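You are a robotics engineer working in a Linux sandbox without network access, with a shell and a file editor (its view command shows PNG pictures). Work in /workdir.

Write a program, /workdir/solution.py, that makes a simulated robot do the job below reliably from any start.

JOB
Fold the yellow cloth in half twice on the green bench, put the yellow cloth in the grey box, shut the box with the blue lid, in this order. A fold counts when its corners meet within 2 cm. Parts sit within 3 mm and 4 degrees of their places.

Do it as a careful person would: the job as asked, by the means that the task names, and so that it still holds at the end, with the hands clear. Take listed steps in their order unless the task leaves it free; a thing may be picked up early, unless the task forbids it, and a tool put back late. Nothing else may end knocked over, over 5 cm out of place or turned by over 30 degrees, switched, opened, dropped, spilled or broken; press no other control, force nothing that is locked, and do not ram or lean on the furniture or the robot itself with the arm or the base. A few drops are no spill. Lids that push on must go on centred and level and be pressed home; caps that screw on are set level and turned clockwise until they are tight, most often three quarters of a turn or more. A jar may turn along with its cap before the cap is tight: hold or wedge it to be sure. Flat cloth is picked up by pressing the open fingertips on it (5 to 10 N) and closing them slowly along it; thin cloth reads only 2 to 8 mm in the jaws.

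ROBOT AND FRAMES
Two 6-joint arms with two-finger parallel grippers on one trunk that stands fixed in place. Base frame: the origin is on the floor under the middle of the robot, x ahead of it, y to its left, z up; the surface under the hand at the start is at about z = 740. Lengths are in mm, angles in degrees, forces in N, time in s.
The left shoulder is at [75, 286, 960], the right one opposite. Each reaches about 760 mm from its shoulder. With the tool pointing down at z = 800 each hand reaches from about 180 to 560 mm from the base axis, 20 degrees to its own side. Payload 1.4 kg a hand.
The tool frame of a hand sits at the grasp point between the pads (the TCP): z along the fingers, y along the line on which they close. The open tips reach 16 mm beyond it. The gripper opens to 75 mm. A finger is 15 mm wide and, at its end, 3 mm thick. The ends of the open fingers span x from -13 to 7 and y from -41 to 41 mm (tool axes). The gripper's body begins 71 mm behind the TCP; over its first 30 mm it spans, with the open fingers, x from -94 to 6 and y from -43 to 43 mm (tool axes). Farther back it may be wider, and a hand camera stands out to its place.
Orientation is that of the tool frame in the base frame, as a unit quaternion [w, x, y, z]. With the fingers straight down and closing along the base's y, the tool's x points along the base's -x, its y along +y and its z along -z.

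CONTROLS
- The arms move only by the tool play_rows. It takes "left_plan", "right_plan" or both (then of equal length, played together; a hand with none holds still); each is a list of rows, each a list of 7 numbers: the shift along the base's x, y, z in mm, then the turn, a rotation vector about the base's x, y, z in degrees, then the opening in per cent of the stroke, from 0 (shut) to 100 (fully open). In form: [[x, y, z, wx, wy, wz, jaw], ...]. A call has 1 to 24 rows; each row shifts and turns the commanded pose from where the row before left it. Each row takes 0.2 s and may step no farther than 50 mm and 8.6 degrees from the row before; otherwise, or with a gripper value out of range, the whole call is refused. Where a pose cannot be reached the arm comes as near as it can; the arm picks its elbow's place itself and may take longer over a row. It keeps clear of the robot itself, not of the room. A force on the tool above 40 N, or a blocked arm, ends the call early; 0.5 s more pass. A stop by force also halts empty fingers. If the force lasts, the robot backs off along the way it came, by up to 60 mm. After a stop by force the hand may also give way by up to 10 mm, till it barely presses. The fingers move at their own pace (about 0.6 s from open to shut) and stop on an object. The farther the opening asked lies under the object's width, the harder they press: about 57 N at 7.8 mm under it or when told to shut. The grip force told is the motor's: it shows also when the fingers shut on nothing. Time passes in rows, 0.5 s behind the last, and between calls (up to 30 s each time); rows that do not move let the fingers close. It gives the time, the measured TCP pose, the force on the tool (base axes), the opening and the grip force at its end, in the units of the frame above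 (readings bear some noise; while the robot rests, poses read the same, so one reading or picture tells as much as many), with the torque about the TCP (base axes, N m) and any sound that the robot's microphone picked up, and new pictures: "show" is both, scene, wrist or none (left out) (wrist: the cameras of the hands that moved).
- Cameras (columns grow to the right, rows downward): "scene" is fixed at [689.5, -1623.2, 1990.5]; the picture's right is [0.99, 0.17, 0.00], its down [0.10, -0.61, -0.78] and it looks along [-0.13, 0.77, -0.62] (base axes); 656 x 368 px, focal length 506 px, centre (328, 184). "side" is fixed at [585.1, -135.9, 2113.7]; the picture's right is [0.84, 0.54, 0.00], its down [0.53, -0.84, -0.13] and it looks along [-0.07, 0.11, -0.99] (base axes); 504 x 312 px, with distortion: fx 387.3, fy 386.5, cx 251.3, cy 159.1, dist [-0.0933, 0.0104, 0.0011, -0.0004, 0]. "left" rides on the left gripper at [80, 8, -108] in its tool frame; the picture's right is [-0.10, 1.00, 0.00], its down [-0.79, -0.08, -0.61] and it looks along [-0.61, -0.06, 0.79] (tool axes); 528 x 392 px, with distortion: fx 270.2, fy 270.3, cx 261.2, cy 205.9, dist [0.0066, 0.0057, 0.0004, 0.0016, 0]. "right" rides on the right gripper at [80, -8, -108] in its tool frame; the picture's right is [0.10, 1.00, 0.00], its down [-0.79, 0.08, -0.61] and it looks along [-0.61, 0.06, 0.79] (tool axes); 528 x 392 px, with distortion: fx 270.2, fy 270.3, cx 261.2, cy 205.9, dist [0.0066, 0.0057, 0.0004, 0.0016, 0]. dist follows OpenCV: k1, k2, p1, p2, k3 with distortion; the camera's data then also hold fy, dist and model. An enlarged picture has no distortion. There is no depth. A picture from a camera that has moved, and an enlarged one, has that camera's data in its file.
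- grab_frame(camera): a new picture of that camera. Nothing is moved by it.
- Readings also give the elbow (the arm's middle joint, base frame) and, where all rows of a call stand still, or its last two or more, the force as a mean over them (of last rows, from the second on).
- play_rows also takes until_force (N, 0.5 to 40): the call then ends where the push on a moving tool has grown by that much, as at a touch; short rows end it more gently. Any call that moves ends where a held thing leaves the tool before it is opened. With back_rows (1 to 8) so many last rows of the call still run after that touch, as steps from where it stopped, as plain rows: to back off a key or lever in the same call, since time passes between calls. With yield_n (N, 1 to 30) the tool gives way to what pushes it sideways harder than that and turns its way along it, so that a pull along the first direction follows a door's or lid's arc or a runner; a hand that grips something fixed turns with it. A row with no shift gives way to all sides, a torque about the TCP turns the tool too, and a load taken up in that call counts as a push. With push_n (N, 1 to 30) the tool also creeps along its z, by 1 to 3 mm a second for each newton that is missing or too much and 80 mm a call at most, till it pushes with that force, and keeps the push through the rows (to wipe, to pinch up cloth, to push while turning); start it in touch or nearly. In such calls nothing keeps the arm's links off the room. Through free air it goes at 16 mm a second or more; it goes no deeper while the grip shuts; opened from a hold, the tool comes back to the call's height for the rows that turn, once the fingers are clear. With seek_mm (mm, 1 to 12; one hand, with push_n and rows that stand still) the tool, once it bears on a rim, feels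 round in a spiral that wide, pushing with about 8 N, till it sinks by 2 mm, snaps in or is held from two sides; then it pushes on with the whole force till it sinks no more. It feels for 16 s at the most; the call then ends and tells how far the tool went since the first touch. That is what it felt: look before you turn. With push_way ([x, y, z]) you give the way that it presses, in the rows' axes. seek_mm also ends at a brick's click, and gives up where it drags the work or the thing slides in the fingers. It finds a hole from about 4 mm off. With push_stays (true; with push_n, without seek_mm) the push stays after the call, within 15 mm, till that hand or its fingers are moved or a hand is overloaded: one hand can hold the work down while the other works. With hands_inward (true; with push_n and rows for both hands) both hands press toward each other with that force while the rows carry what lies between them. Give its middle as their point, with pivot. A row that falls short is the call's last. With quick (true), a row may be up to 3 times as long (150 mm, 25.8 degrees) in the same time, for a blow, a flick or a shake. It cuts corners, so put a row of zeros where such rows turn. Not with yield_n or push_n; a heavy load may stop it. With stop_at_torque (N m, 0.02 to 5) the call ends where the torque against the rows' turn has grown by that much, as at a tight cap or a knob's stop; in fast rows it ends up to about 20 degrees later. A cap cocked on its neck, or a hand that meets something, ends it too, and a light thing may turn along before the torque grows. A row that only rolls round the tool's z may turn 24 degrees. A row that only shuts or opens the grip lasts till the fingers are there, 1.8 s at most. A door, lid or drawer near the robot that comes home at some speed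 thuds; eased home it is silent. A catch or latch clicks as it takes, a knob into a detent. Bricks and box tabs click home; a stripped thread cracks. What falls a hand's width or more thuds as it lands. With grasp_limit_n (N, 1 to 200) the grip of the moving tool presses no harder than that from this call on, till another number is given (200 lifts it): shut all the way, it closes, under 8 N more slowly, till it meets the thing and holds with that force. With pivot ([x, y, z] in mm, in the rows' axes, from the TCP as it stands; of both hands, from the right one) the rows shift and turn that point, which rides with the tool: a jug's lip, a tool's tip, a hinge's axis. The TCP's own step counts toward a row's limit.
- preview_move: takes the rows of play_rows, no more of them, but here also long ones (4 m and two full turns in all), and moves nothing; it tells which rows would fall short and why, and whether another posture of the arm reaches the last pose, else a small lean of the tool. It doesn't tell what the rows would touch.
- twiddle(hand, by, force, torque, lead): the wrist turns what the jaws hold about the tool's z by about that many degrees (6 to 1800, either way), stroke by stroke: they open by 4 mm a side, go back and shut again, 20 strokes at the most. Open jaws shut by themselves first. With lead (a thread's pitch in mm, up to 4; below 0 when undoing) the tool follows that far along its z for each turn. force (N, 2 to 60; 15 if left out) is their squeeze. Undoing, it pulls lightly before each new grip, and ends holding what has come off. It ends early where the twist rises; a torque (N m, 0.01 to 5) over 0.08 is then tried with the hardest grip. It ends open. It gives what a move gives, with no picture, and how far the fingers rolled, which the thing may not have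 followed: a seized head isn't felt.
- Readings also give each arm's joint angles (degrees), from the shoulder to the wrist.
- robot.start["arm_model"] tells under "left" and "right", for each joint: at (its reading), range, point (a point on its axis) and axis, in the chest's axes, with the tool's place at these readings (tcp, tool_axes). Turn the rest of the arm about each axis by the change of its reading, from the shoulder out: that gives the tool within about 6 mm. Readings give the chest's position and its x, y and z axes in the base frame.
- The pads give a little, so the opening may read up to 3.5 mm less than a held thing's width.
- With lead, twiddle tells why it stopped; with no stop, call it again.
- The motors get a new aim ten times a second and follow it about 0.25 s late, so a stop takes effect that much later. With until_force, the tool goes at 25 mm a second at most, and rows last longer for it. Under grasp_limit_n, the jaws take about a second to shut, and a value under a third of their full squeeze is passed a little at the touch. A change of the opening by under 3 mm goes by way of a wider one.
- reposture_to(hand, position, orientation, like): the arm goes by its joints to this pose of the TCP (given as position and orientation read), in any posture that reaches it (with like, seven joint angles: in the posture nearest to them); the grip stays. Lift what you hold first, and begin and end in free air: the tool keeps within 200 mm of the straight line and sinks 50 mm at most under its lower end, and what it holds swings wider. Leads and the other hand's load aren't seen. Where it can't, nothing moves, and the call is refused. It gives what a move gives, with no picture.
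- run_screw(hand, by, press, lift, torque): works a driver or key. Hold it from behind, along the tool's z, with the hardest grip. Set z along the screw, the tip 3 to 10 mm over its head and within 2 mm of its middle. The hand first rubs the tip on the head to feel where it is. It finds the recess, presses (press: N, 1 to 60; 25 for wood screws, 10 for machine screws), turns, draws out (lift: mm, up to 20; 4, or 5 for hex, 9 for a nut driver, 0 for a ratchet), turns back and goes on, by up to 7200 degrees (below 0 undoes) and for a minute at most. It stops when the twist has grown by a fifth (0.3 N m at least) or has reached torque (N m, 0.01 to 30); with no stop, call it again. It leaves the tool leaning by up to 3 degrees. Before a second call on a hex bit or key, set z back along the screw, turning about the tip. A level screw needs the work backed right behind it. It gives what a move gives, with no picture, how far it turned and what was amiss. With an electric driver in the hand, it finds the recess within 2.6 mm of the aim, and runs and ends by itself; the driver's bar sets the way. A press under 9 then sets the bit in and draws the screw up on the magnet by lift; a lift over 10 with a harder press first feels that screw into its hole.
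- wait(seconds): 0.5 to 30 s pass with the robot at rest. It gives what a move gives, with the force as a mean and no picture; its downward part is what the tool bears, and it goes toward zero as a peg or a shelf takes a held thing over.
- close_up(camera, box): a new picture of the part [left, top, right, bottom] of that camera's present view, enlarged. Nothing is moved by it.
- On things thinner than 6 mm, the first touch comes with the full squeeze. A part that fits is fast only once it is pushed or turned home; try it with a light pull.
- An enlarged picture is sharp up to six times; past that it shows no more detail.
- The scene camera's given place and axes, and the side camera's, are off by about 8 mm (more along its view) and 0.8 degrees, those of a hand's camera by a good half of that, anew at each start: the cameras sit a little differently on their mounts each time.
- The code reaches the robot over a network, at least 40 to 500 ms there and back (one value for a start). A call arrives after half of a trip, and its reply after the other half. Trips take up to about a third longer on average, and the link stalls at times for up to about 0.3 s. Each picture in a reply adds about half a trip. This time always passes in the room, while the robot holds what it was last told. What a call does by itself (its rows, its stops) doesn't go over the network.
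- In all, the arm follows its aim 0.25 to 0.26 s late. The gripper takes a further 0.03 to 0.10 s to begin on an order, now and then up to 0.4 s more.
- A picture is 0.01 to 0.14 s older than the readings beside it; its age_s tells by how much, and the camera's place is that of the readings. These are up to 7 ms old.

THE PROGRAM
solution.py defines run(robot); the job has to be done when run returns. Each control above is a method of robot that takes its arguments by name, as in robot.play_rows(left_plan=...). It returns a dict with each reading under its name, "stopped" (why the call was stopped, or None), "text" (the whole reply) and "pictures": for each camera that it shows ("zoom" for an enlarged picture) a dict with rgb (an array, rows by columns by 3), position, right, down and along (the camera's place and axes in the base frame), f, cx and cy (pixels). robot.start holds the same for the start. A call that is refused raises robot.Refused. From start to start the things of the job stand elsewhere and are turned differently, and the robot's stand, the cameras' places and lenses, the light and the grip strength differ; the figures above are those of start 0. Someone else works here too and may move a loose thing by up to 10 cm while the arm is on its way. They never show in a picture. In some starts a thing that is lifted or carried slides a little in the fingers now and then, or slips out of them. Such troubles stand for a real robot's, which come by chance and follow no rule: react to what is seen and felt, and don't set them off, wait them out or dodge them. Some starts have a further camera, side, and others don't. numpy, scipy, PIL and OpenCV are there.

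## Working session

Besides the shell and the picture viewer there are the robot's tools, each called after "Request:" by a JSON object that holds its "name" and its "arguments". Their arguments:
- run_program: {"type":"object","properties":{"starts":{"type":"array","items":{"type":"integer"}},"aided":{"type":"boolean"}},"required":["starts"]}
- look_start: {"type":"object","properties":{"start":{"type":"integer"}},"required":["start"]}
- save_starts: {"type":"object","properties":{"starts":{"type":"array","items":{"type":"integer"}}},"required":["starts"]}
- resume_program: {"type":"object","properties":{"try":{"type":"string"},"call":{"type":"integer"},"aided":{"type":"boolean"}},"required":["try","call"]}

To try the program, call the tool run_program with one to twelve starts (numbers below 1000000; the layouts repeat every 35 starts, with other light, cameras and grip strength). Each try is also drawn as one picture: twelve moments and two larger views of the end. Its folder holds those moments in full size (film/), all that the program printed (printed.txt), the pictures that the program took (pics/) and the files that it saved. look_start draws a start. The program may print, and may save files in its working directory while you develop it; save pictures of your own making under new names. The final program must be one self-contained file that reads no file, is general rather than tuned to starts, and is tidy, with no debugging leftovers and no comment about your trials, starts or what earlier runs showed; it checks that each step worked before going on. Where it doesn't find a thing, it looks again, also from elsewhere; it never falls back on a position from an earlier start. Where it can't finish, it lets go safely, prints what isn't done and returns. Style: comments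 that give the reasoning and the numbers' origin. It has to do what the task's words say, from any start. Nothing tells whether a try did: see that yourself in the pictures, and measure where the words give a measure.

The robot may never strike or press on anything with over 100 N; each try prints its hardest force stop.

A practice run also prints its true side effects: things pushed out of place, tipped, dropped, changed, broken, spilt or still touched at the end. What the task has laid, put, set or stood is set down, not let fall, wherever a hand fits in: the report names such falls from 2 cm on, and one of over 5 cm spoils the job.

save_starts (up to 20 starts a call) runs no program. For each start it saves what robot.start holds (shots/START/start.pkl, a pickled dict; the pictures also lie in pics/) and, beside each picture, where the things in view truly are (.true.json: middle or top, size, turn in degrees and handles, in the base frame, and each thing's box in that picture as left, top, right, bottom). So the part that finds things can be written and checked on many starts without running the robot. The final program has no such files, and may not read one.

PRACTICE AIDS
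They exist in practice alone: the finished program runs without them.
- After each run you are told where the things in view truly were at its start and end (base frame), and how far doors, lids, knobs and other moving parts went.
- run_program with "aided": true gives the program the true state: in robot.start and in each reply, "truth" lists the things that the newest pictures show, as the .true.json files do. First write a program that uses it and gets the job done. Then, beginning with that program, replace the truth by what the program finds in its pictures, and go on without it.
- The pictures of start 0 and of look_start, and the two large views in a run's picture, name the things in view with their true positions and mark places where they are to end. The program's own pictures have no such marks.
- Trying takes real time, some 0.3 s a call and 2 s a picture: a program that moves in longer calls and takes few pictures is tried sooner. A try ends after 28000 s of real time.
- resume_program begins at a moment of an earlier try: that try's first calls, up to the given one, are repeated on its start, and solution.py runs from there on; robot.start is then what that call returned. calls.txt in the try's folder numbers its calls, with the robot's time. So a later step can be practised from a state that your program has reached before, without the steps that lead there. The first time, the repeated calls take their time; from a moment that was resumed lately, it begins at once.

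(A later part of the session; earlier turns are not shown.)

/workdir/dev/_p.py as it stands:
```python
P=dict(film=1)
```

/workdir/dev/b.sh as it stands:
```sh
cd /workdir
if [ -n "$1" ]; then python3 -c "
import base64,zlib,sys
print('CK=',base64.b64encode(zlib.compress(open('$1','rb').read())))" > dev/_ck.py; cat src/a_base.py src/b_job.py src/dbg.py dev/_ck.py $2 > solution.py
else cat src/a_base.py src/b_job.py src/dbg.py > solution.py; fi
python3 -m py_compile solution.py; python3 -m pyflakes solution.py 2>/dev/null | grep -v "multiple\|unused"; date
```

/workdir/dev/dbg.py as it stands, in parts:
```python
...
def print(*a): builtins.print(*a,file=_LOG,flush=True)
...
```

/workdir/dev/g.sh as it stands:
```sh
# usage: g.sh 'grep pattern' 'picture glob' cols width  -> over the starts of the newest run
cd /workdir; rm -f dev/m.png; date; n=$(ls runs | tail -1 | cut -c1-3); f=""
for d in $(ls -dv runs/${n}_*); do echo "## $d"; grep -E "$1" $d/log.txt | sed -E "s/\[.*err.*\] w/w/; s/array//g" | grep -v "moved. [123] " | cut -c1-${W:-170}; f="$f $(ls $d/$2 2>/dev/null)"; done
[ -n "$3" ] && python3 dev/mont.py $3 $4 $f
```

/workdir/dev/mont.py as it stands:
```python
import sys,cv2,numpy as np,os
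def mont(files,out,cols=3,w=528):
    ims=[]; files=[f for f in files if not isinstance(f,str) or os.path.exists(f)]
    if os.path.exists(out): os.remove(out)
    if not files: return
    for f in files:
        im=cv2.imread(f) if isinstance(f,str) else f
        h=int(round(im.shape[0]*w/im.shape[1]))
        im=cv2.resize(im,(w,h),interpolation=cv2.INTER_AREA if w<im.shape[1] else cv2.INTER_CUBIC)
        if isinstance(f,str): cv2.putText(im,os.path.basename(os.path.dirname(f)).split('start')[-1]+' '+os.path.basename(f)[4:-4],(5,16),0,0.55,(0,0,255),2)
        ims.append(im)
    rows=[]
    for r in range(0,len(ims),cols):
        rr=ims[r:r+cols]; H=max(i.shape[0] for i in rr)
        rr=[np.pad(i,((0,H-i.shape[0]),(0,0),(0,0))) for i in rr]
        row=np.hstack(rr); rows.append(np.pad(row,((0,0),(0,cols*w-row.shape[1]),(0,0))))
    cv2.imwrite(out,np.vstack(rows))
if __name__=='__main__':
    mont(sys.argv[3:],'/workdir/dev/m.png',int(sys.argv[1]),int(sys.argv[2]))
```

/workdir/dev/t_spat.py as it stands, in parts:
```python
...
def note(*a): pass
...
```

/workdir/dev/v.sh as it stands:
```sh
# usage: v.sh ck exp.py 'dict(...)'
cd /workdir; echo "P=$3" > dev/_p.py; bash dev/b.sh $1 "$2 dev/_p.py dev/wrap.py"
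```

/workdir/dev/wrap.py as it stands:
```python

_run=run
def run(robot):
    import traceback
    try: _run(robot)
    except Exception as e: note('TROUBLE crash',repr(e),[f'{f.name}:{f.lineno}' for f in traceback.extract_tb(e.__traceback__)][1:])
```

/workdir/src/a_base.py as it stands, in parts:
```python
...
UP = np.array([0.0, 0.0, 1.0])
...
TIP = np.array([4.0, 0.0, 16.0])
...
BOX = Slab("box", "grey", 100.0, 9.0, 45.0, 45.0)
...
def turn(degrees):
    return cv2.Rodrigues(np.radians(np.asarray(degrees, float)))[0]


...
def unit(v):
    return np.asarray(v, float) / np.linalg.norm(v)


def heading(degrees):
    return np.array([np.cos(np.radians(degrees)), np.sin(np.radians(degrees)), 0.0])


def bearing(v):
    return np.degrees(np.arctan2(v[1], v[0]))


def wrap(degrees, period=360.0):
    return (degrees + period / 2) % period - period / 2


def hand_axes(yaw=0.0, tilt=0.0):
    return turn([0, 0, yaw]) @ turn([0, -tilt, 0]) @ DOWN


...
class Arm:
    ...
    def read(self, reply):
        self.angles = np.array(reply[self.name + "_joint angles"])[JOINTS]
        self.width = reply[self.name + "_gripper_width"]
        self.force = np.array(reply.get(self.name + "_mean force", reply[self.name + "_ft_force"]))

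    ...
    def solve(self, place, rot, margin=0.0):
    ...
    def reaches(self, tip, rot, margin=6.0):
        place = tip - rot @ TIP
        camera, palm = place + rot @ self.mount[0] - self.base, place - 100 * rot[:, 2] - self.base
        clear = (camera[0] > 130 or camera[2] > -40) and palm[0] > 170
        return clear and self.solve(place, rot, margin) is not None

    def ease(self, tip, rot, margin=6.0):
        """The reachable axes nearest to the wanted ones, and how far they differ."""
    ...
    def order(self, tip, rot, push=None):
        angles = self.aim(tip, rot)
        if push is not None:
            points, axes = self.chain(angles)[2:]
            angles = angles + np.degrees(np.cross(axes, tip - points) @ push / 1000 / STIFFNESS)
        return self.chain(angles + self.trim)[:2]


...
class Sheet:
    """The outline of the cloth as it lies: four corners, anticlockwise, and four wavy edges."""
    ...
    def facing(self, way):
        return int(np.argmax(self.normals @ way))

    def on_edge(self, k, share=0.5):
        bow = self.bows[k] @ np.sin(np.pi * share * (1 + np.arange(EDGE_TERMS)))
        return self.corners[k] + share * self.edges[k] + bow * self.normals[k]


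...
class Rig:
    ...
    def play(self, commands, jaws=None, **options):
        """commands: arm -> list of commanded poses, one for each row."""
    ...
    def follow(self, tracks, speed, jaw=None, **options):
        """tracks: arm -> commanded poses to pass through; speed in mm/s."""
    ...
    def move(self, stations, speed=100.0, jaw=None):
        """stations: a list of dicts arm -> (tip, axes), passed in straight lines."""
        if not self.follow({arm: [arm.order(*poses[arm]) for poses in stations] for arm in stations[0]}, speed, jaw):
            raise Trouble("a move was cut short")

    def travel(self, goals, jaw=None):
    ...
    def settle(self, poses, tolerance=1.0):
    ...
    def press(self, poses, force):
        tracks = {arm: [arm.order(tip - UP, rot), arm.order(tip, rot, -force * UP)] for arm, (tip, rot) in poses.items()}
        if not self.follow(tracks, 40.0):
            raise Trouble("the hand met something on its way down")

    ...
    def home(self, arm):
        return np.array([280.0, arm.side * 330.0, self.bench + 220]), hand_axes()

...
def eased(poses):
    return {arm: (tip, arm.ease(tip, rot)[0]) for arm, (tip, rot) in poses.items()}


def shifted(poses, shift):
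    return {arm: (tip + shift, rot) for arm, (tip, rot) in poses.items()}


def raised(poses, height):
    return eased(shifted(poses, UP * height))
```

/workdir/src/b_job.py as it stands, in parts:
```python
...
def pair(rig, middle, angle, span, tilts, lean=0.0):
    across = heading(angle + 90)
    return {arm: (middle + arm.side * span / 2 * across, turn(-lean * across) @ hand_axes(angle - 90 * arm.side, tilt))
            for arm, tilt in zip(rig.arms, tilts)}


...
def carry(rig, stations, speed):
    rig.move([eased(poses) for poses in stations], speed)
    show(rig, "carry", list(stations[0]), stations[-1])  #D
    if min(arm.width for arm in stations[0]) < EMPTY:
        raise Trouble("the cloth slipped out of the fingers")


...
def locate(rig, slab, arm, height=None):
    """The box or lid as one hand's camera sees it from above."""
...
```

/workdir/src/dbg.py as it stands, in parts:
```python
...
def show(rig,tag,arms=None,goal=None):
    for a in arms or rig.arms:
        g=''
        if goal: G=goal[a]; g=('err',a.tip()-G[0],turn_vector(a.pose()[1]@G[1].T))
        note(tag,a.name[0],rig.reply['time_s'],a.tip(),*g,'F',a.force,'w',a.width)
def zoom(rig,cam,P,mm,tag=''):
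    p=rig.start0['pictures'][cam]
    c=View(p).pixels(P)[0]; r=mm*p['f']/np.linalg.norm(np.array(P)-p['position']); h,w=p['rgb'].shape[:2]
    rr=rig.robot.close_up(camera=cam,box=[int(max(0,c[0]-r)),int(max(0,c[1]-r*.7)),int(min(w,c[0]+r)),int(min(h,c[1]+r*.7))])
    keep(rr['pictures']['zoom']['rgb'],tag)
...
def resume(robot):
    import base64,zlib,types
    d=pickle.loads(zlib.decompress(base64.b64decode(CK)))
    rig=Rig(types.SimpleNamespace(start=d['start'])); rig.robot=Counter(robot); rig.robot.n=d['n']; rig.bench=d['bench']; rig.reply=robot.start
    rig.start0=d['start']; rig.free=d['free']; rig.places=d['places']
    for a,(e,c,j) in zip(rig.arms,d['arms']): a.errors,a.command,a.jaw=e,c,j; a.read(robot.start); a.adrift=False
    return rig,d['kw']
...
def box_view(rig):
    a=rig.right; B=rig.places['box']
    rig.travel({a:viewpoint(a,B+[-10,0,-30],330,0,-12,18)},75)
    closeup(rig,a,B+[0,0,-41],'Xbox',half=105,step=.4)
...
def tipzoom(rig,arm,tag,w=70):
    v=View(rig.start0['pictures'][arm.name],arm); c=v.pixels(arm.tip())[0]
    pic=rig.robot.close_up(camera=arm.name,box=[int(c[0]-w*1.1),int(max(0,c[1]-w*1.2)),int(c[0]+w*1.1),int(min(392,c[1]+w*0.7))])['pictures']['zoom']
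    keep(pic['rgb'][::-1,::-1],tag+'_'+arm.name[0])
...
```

```bash
cd /workdir; python3 dev/mont.py 4 1600 $(for s in 1 2 12 13 14 15; do ls runs/047_start$s/*Xpacket.png runs/047_start$s/*Xside.png; done)
```

```text
(no output)
```

View /workdir/dev/m.png

```text
read_image /workdir/dev/m.png failed: ret.returncode=1, ret.stderr=b'convert: the picture is 6400x4800 pixels; each side may be at most 4096\n'
```

```bash
cd /workdir; cat dev/mont.py; python3 dev/mont.py 4 450 $(for s in 1 2 12 13 14 15; do ls runs/047_start$s/*Xpacket.png runs/047_start$s/*Xside.png; done)
```

```text
import sys,cv2,numpy as np,os
def mont(files,out,cols=3,w=528):
    ims=[]; files=[f for f in files if not isinstance(f,str) or os.path.exists(f)]
    if os.path.exists(out): os.remove(out)
    if not files: return
    for f in files:
        im=cv2.imread(f) if isinstance(f,str) else f
        h=int(round(im.shape[0]*w/im.shape[1]))
        im=cv2.resize(im,(w,h),interpolation=cv2.INTER_AREA if w<im.shape[1] else cv2.INTER_CUBIC)
        if isinstance(f,str): cv2.putText(im,os.path.basename(os.path.dirname(f)).split('start')[-1]+' '+os.path.basename(f)[4:-4],(5,16),0,0.55,(0,0,255),2)
        ims.append(im)
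    rows=[]
    for r in range(0,len(ims),cols):
        rr=ims[r:r+cols]; H=max(i.shape[0] for i in rr)
        rr=[np.pad(i,((0,H-i.shape[0]),(0,0),(0,0))) for i in rr]
        row=np.hstack(rr); rows.append(np.pad(row,((0,0),(0,cols*w-row.shape[1]),(0,0))))
    cv2.imwrite(out,np.vstack(rows))
if __name__=='__main__':
    mont(sys.argv[3:],'/workdir/dev/m.png',int(sys.argv[1]),int(sys.argv[2]))
```

View /workdir/dev/m.png

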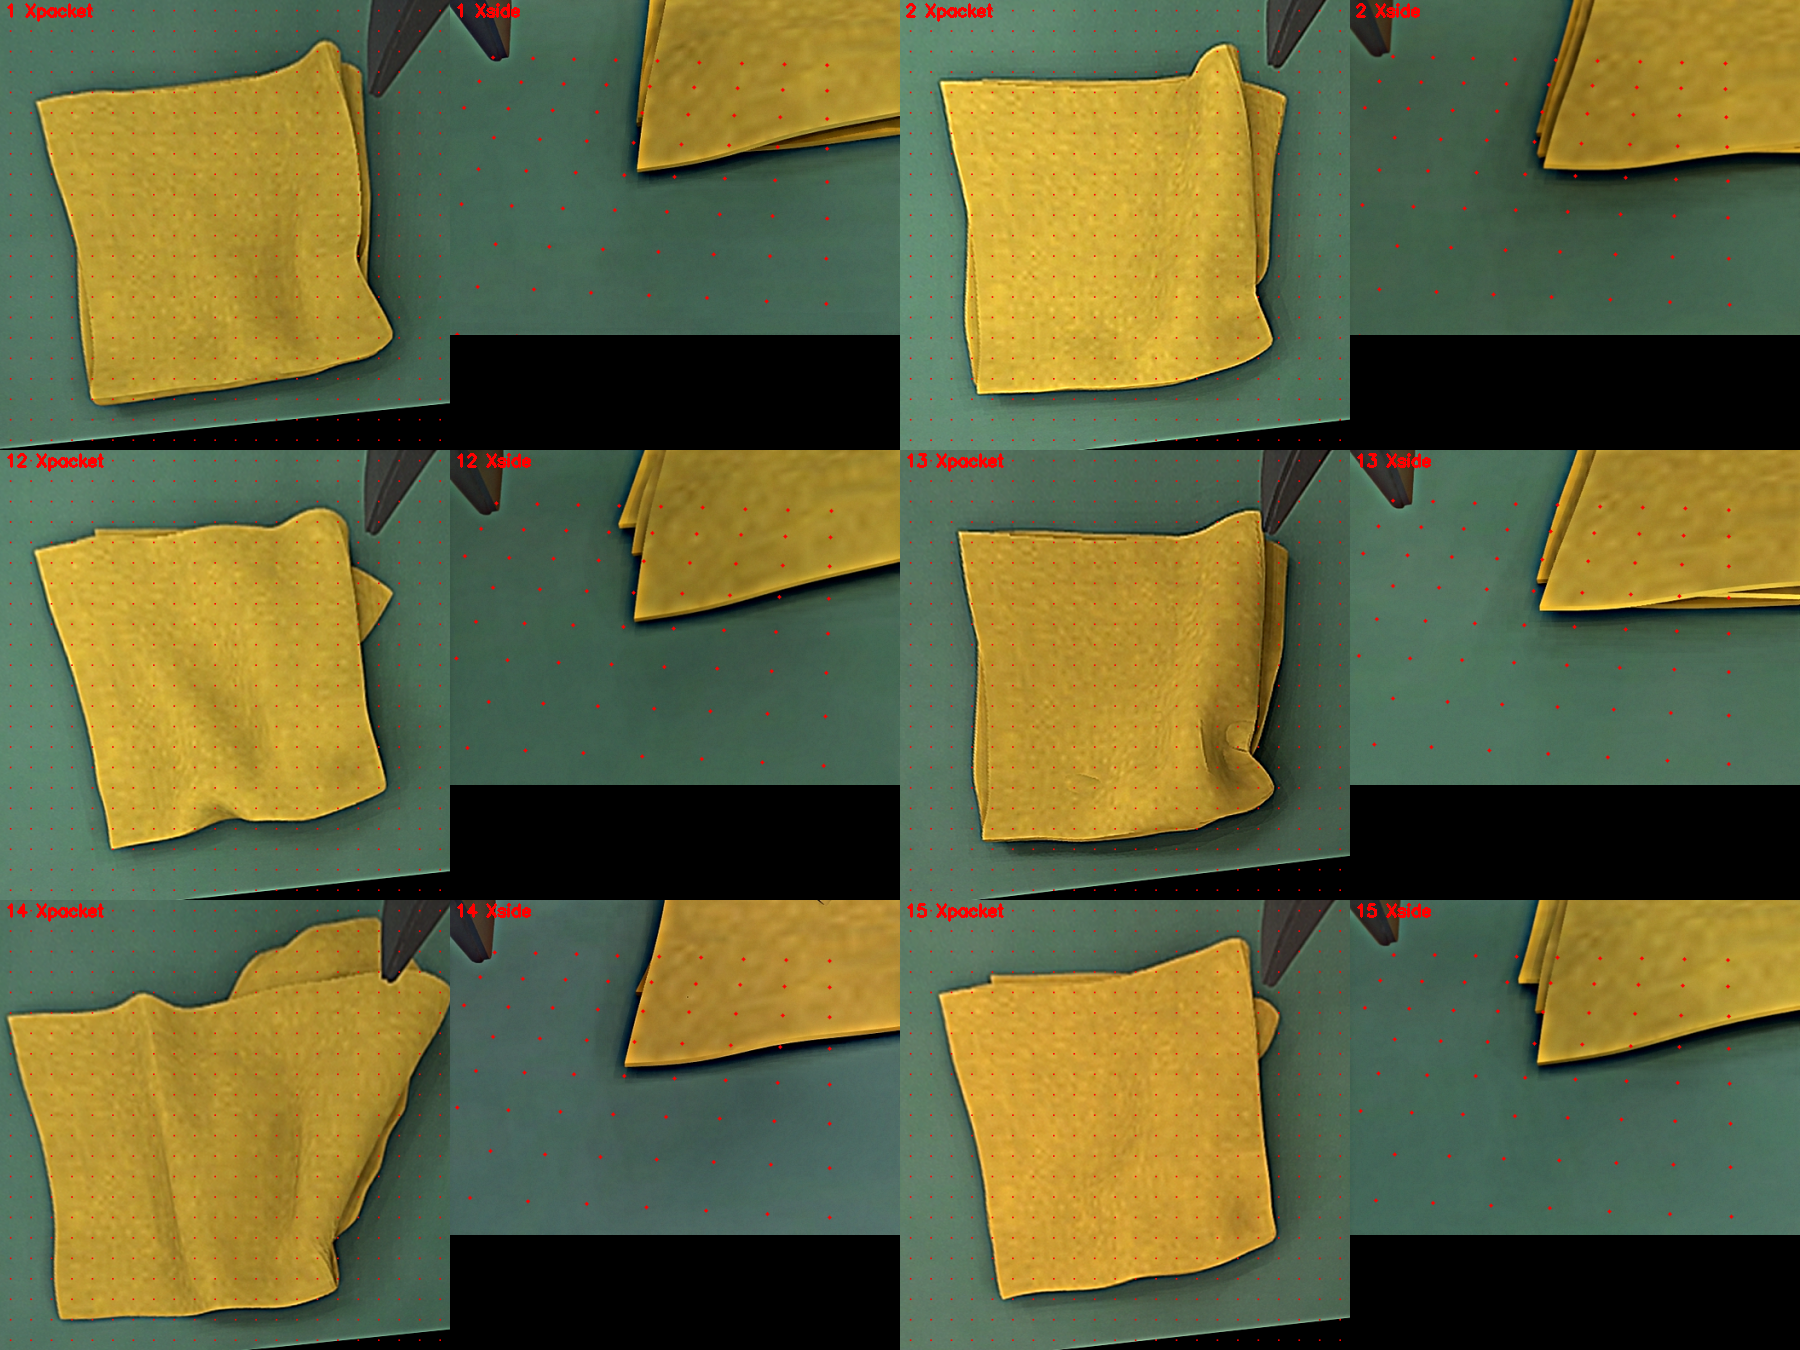

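```bash
cd /workdir; ls shots | head -50 | tr '\n' ' '; cat > dev/boxes.py <<'E'
import json,glob,pickle
for s in range(35):
    try: t=json.load(open(glob.glob(f'shots/{s}/pics/*scene.true.json')[0]))
    except Exception as e: print(s,e); continue
    t=t if isinstance(t,list) else t.get('things',t)
    d={k['name']:k for k in t}
    print(s,[round(x) for x in d['grey box']['centre'][:2]],[round(x) for x in d['blue lid']['centre'][:2]],[round(x) for x in d['yellow cloth']['centre'][:2]],end=' | ' if s%3!=2 else '\n')
print(d)
E
python3 dev/boxes.py; grep -E "inspect|regrip|extents|CHECK" runs/047_start{1,2,13}/log.txt | cut -c1-200
```

```text
0 1 10 11 12 13 14 15 16 17 18 19 2 20 21 22 23 24 25 26 27 28 29 3 30 31 32 33 34 4 5 6 7 8 9 0 [400, -320] [392, 344] [379, -26] | 1 [450, -370] [436, 246] [479, -72] | 2 [400, -370] [412, 326] [447, -26]
3 [400, -320] [432, 356] [392, 21] | 4 [400, -320] [519, 420] [375, 2] | 5 [500, -320] [489, 315] [485, -31]
6 [500, -420] [626, 242] [558, -131] | 7 [500, -370] [479, 251] [515, -38] | 8 [500, -370] [570, 317] [514, -42]
9 [400, -320] [459, 301] [396, -46] | 10 [400, -370] [454, 301] [380, -56] | 11 [400, -420] [377, 327] [448, -67]
12 [450, -320] [472, 371] [458, -19] | 13 [450, -320] [504, 355] [426, -17] | 14 [400, -370] [440, 389] [416, -40]
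15 [450, -320] [448, 346] [434, -15] | 16 [400, -420] [404, 256] [424, -136] | 17 [550, -370] [532, 323] [499, -89]
18 [500, -370] [544, 221] [547, -85] | 19 [500, -370] [498, 382] [464, -10] | 20 [400, -320] [538, 372] [449, 33]
21 [450, -320] [443, 329] [493, -42] | 22 [400, -370] [371, 266] [412, -37] | 23 [400, -370] [507, 324] [369, -37]
24 [450, -320] [629, 313] [454, -19] | 25 [450, -320] [407, 409] [417, -14] | 26 [500, -420] [509, 220] [469, -140]
27 [550, -270] [559, 362] [583, 47] | 28 [550, -270] [567, 370] [524, 39] | 29 [400, -370] [516, 322] [447, -70]
30 [450, -320] [411, 296] [489, -28] | 31 [450, -320] [512, 299] [427, -10] | 32 [450, -420] [513, 307] [478, -69]
33 [450, -320] [527, 418] [400, 29] | 34 [500, -370] [583, 277] [455, -25] | {'yellow cloth': {'name': 'yellow cloth', 'centre': [455.0, -25.0, 741.0], 'corners': [[585.0, -190.0, 741.0], [617.0, 110.0, 741.0], [315.0, 147.0, 742.0], [284.0, -153.0, 741.0]], 'top_z': 742.0, 'box': [317, 142, 407, 223]}, 'green bench': {'name': 'green bench', 'top': [649.0, -50.0, 740.0], 'size': [1180.0, 718.0], 'yaw': -90.0}, 'box': {'name': 'box', 'top': [500.0, -370.0, 744.0], 'size': [194.0, 194.0], 'yaw': -90.0}, 'blue lid': {'name': 'blue lid', 'centre': [583.0, 277.0, 758.0], 'size': [204.0, 204.0, 35.0], 'yaw': 46.0, 'tilt': 0, 'foot_top_z': [740.0, 775.0], 'box': [281, 215, 366, 297]}, 'grey box': {'name': 'grey box', 'centre': [500.0, -370.0, 762.0], 'size': [200.0, 200.0, 45.0], 'yaw': -90.0, 'tilt': 0, 'foot_top_z': [740.0, 785.0], 'box': [329, 83, 379, 128]}}
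runs/047_start1/log.txt:inspect [[257.0, -35.0], [353.0, -144.0], [579.0, 68.0], [482.0, 170.0]] [144.7 309.9 140.9 303.6]
runs/047_start1/log.txt:CHECKPOINT s1 call 41
runs/047_start1/log.txt:extents first [[130.0, None], [132.0, 144.0]]
runs/047_start1/log.txt:regrip 3.8 2.2
runs/047_start1/log.txt:extents again [[119.0, 120.0], [134.0, 144.0]]
runs/047_start1/log.txt:inspect [[389.0, -78.0], [530.0, -64.0], [510.0, 91.0], [365.0, 57.0]] [141.9 157.  148.8 137.5]
runs/047_start1/log.txt:CHECKPOINT s2 call 81
runs/047_start2/log.txt:inspect [[259.0, -33.0], [354.0, -143.0], [575.0, 62.0], [478.0, 175.0]] [145.6 301.4 149.3 302.2]
runs/047_start2/log.txt:CHECKPOINT s1 call 43
runs/047_start2/log.txt:extents first [[133.0, 132.0], [132.0, None]]
runs/047_start2/log.txt:regrip 3.2 4.5
runs/047_start2/log.txt:extents again [[124.0, 120.0], [136.0, None]]
runs/047_start2/log.txt:inspect [[386.0, -76.0], [519.0, -82.0], [516.0, 77.0], [368.0, 61.0]] [132.7 159.4 148.9 138.3]
runs/047_start2/log.txt:CHECKPOINT s2 call 88
runs/047_start13/log.txt:inspect [[253.0, -40.0], [352.0, -145.0], [570.0, 63.0], [474.0, 176.0]] [144.6 301.2 148.3 308.9]
runs/047_start13/log.txt:CHECKPOINT s1 call 43
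runs/047_start13/log.txt:extents first [[135.0, 131.0], [132.0, None]]
runs/047_start13/log.txt:regrip 3.5 1.7
runs/047_start13/log.txt:extents again [[125.0, 119.0], [131.0, 147.0]]
runs/047_start13/log.txt:inspect [[376.0, -67.0], [510.0, -80.0], [510.0, 79.0], [361.0, 66.0]] [134.1 158.3 149.6 133.6]
runs/047_start13/log.txt:CHECKPOINT s2 call 86
```

```bash
cd /workdir; cat > dev/e27.py <<'E'
def blade(edge, yaw, lean, opening, tilt=10):
    rot=turn(-lean*heading(yaw+90))@hand_axes(yaw-90,tilt)
    n=np.cos(np.radians(lean))*heading(yaw)+np.sin(np.radians(lean))*UP
    return edge+n*opening/2, rot

def pack(rig, packet, facing, size):
    L,arm=rig.arms; opening, bite, lean = P["opening"], P["bite"], P['lean']
    rig.travel({rig.left: rig.home(rig.left)})
    box = locate(rig, BOX, arm)
    spine = packet.facing(facing)
    inward = unit(packet.normals[(spine + 2) % 4] - packet.normals[spine])
    along, angle = np.cross(UP, inward), bearing(inward)
    base = packet.on_edge(spine); base=base+along*((packet.middle-base)@along+P['side'])
    low=base+UP*3*np.sin(np.radians(lean))
    start={arm:blade(low-P['run']*inward,angle,lean,opening)}
    note('angle',angle,base,arm.solve(start[arm][0]-start[arm][1]@TIP,start[arm][1]))
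    rig.travel(raised(start,70),opening); rig.move([shifted(start,7*UP)],70); rig.settle(shifted(start,7*UP))
    rig.press(start,P['force']); show(rig,'press',[arm],start); tipzoom(rig,arm,'Ypress',120)
    push=-P['force']*UP
    extra=np.zeros(3)
    for d in (bite/2,bite):
        goal=blade(low+d*inward,angle,lean,opening)
        rig.follow({arm:[arm.order(goal[0]+extra,goal[1],push)]},P['speed']); show(rig,'in',[arm],{arm:goal}); extra=extra+(goal[0]-arm.tip())*[.8,.8,0]
    tipzoom(rig,arm,'Yin',120)
    jaws=list(np.linspace(opening,0,7)[1:])+[0,0]
    edge=low+bite*inward+P['rise']*UP
    rig.play({arm:[arm.order(*blade(edge,angle,lean,j)) for j in jaws]},jaws); show(rig,'shut',[arm],{arm:blade(edge,angle,lean,0)})
    tipzoom(rig,arm,'Yshut',120)
    arm.trim=np.zeros(6)
    yaw = 90+wrap(bearing(box[1][:, 0]), 90); way=heading(yaw)
    floor = box[0] - UP * (BOX.depth - 4)
    end=bite-76+P['shift']; l2=P['lean2']; H=P['high']; lc=P['lc']
    carry(rig,[{arm:blade(edge-f*inward+h*UP,angle,l,0)} for f,h,l in ((0,20,lean),(10,H,lc))],50)
    tipzoom(rig, arm, "Yhang",170)
    path = [{arm:blade(floor + f * way + h * UP, yaw, l,0)}
            for f, h, l in ((170, H, lc), (100, H, lc), (40, H, lc), (0, H-10, 55), (end+12, 35, 45), (end, 12, l2))]
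    carry(rig, path[:2], 70); tipzoom(rig, arm, "Yrim",170); zoom(rig,'scene',floor+100*way,170,'Ys')
    carry(rig, path[2:4], 50); tipzoom(rig, arm, "Yover",170); zoom(rig,'scene',floor+100*way,170,'Ys')
    carry(rig, path[4:], 50)
    tipzoom(rig, arm, "Ylaid",170)
    edge=floor+end*way+12*UP
    jaws=[6,12,18,24,24]
    rig.play({arm:[arm.order(*blade(edge,yaw,l2,j)) for j in jaws]},jaws)
    tip,rot=blade(edge,yaw,l2,24)
    rig.move([{arm:(tip-50*rot[:,2],rot)},eased({arm:(tip-50*rot[:,2]+70*UP,rot)})],50)
    return box

def run(robot):
    rig,kw=resume(robot); sheet=Sheet(*kw['sheet']); loose=kw['loose']
    note([t for t in rig.robot.grab_frame(camera='scene')['truth'] if 'cloth' in t['name']])
    for k,v in dict(lean=58,bite=42,opening=45,force=1,side=0,speed=40,rise=2,lean2=35,shift=0,lc=65,high=60,run=18).items(): P.setdefault(k,v)
    note(P)
    pack(rig,sheet,-np.cross(UP,loose),kw['size'])
    box_view(rig)
E
bash dev/v.sh runs/047_start1/s2_81.ck dev/e27.py 'dict()'
```

```text
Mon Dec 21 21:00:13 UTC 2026
```

Request:
{"name": "resume_program", "arguments": {"try": "047_start1", "call": 81, "aided": true}}

```text
start 1: the program ran to its end; ended at 165 s after 30 calls; force stops 2, the hardest at 40 N; side effects: none; picture: runs/048_start1/film.png
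truly, at the start (base frame, mm): yellow cloth middle [479.0, -72.0, 741.0]; green bench top [599.0, -50.0, 740.0], turned -90.0 degrees; box top [450.0, -370.0, 744.0], turned -90.0 degrees; blue lid middle [436.0, 246.0, 758.0], turned 1.0 degrees; grey box middle [450.0, -370.0, 762.0], turned -90.0 degrees
truly, at the end (base frame, mm): yellow cloth middle [447.0, -378.0, 752.0]; green bench top [599.0, -50.0, 740.0], turned -90.0 degrees; box top [450.0, -370.0, 744.0], turned -90.0 degrees; blue lid middle [436.0, 246.0, 758.0], turned 1.0 degrees; grey box middle [450.0, -370.0, 762.0], turned -90.0 degrees
```

```bash
cd /workdir; W=400 bash dev/g.sh '.' 'z*_[XY]*.png' 4 450
```

```text
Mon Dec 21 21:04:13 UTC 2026
## runs/048_start1
  [moved] 82 0 yellow cloth [445.0, 1.0, 747.0] 
  [moved] 82 0 blue lid [436.0, 246.0, 758.0] 1.0
  [moved] 82 0 grey box [450.0, -370.0, 762.0] -90.0
[{'name': 'yellow cloth', 'centre': [445.0, 1.0, 747.0], 'corners': [[390.0, -82.0, 748.0], [520.0, -58.0, 757.0], [509.0, 87.0, 741.0], [364.0, 59.0, 744.0]], 'top_z': 771.0}]
{'lean': 58, 'bite': 42, 'opening': 45, 'force': 1, 'side': 0, 'speed': 40, 'rise': 2, 'lean2': 35, 'shift': 0, 'lc': 65, 'high': 60, 'run': 18}
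spot box 0.79 (([ 452. , -376. ,  784.3]), 0.0)
trace box [ 451.3 -372.9  784. ] [-0.2  0.1 -0.1] [40 60 21 59] 181 0.16
angle 99.33 [460.3 -71.1 739.3] [ 8.7 59.  85.8 17.6 33.2 14.5]
settled r 135.4 w 44.7
press r 136.7 w 44.5
STOPPED 138.5 ['stopped in row 6 (right hand): the force on the tool passed its limit at 40 N (the readings are from afte'] [44.4]
in r 138.5 w 44.4
STOPPED 141.3 ['stopped in row 11 (right hand): the force on the tool passed its limit at 40 N (the readings are from aft'] [44.4]
in r 141.3 w 44.4
shut r 143.8 w 7.1
  [moved] 97 146.2 yellow cloth [449.0, -23.0, 776.0] 
carry r 146.2 w 7.1
  [moved] 99 150.7 yellow cloth [449.0, -255.0, 783.0] 
carry r 150.7 w 7.1
  [moved] 102 153.9 yellow cloth [446.0, -348.0, 773.0] 
carry r 153.9 w 7.1
  [moved] 105 156.2 yellow cloth [447.0, -376.0, 754.0] 
carry r 156.2 w 7.1
```

View /workdir/dev/m.png

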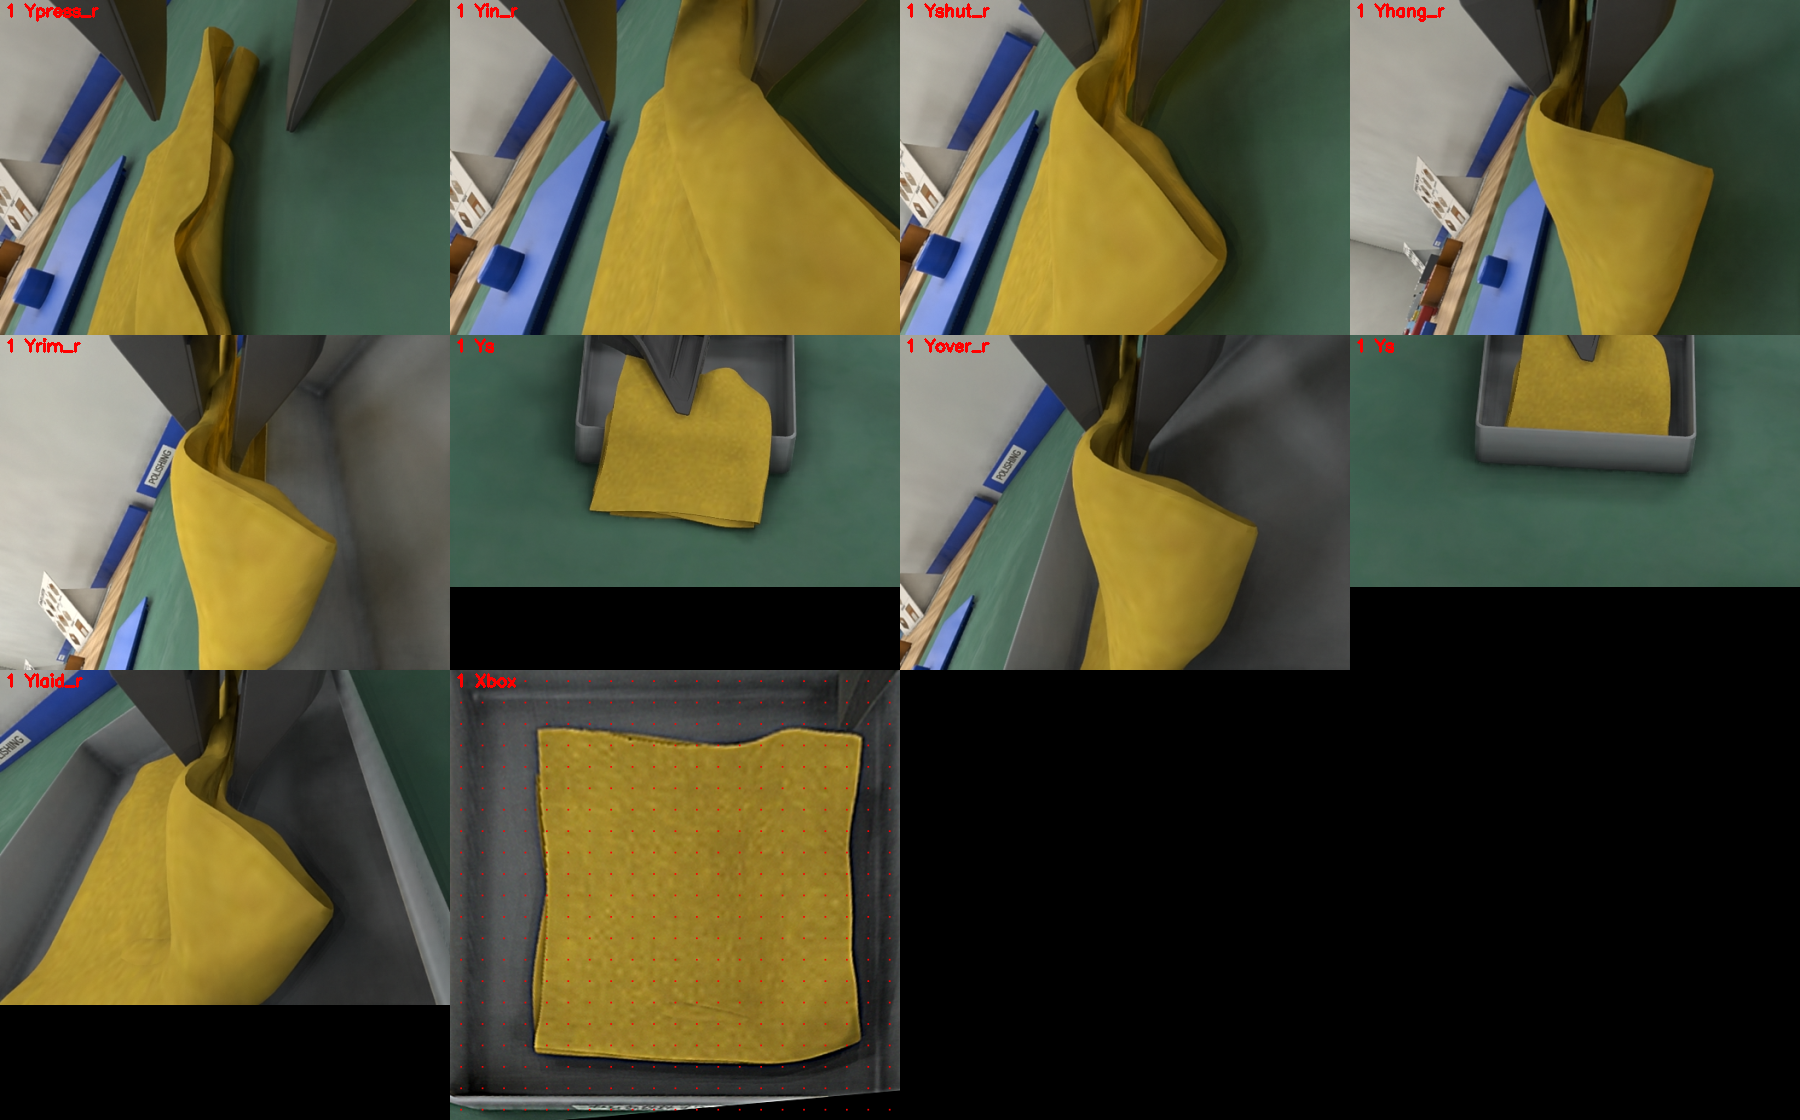

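```bash
cd /workdir; cat > dev/off.py <<'E'
import pickle,types,sys
src=open('/workdir/src/a_base.py').read()+open('/workdir/src/b_job.py').read()
exec(src)
def note(*a): pass
np.set_printoptions(precision=1,suppress=True,linewidth=200)
def load(s): return pickle.load(open(f'/workdir/shots/{s}/start.pkl','rb'))
rig=Rig(types.SimpleNamespace(start=load(1))); L,R=rig.arms
E
cat > dev/t1.py <<'E'
exec(open('/workdir/dev/off.py').read())
print(R.limits, R.base)
for ang in (-40,-45,-50,-55,-60):
  for far in (6,12):
    out=[]
    for y in (40,10,-20,-50,-80):
        best=None
        for x in range(360,520,5):
            p=pair(rig,np.array([x,y,741.]),ang+90,134,(28,far))
            if all(a.reaches(t+8*UP,r,4.) for a,(t,r) in p.items()): best=x
        q=pair(rig,np.array([best,y,756.])+70*heading(ang),ang,286,(10,10),-10) if best else None
        out.append((y,best,[round(a.ease(*q[a])[1]) if a.ease(*q[a])[1]<999 else None for a in rig.arms] if best else None))
    print(ang,far,out)
for x in (400,450,500,550):
  for y in (-270,-420):
    o=[]
    for f,h,l in ((170,60,65),(40,60,65),(-34,12,35),(-64,55,35)):
        rot=turn(-l*heading(180))@hand_axes(0,10); t=np.array([x,y+f,744.+h]); o.append(R.ease(t,rot)[1])
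    print(x,y,o)
E
python3 dev/t1.py
```

```text
[[-148.  173.]
 [ -88.  118.]
 [   2.  175.]
 [ -88.   88.]
 [   2.  178.]
 [-118.  118.]] [  60.2 -300.1  919.2]
-40 6 [(40, 455, [20, 0]), (10, 475, [30, 0]), (-20, 490, [35, 0]), (-50, 490, [40, 0]), (-80, 425, [30, 0])]
-40 12 [(40, 445, [20, 0]), (10, 465, [25, 0]), (-20, 480, [35, 0]), (-50, 440, [30, 0]), (-80, 380, [20, 0])]
-45 6 [(40, 460, [25, 0]), (10, 480, [30, 0]), (-20, 495, [40, 0]), (-50, 510, [45, 0]), (-80, 515, [50, 0])]
-45 12 [(40, 450, [25, 0]), (10, 470, [30, 0]), (-20, 485, [35, 0]), (-50, 500, [40, 0]), (-80, 470, [40, 0])]
-50 6 [(40, 465, [31, 0]), (10, 485, [36, 0]), (-20, 500, [40, 0]), (-50, 515, [50, 0]), (-80, 515, [50, 0])]
-50 12 [(40, 460, [26, 0]), (10, 475, [36, 0]), (-20, 490, [40, 0]), (-50, 505, [45, 0]), (-80, 515, [50, 0])]
-55 6 [(40, 470, [32, 0]), (10, 485, [36, 0]), (-20, 505, [45, 0]), (-50, 515, [50, 0]), (-80, 515, [None, 0])]
-55 12 [(40, 465, [32, 0]), (10, 485, [36, 0]), (-20, 500, [45, 0]), (-50, 510, [50, 0]), (-80, 515, [None, 0])]
-60 6 [(40, 475, [37, 0]), (10, 490, [42, 0]), (-20, 510, [51, 0]), (-50, 515, [None, 0]), (-80, 515, [None, 0])]
-60 12 [(40, 475, [37, 0]), (10, 490, [42, 0]), (-20, 505, [47, 0]), (-50, 515, [None, 0]), (-80, 515, [None, 0])]
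400 -270 [0.0, 0.0, 0.0, 0.0]
400 -420 [0.0, 6.0, 0.0, 0.0]
450 -270 [0.0, 0.0, 0.0, 0.0]
450 -420 [0.0, 7.810249675906654, 0.0, 5.0]
500 -270 [0.0, 0.0, 0.0, 0.0]
500 -420 [0.0, 11.661903789690601, 5.0, 7.810249675906654]
550 -270 [0.0, 0.0, 0.0, 0.0]
550 -420 [0.0, 15.620499351813308, 11.661903789690601, 16.15549442140351]
```

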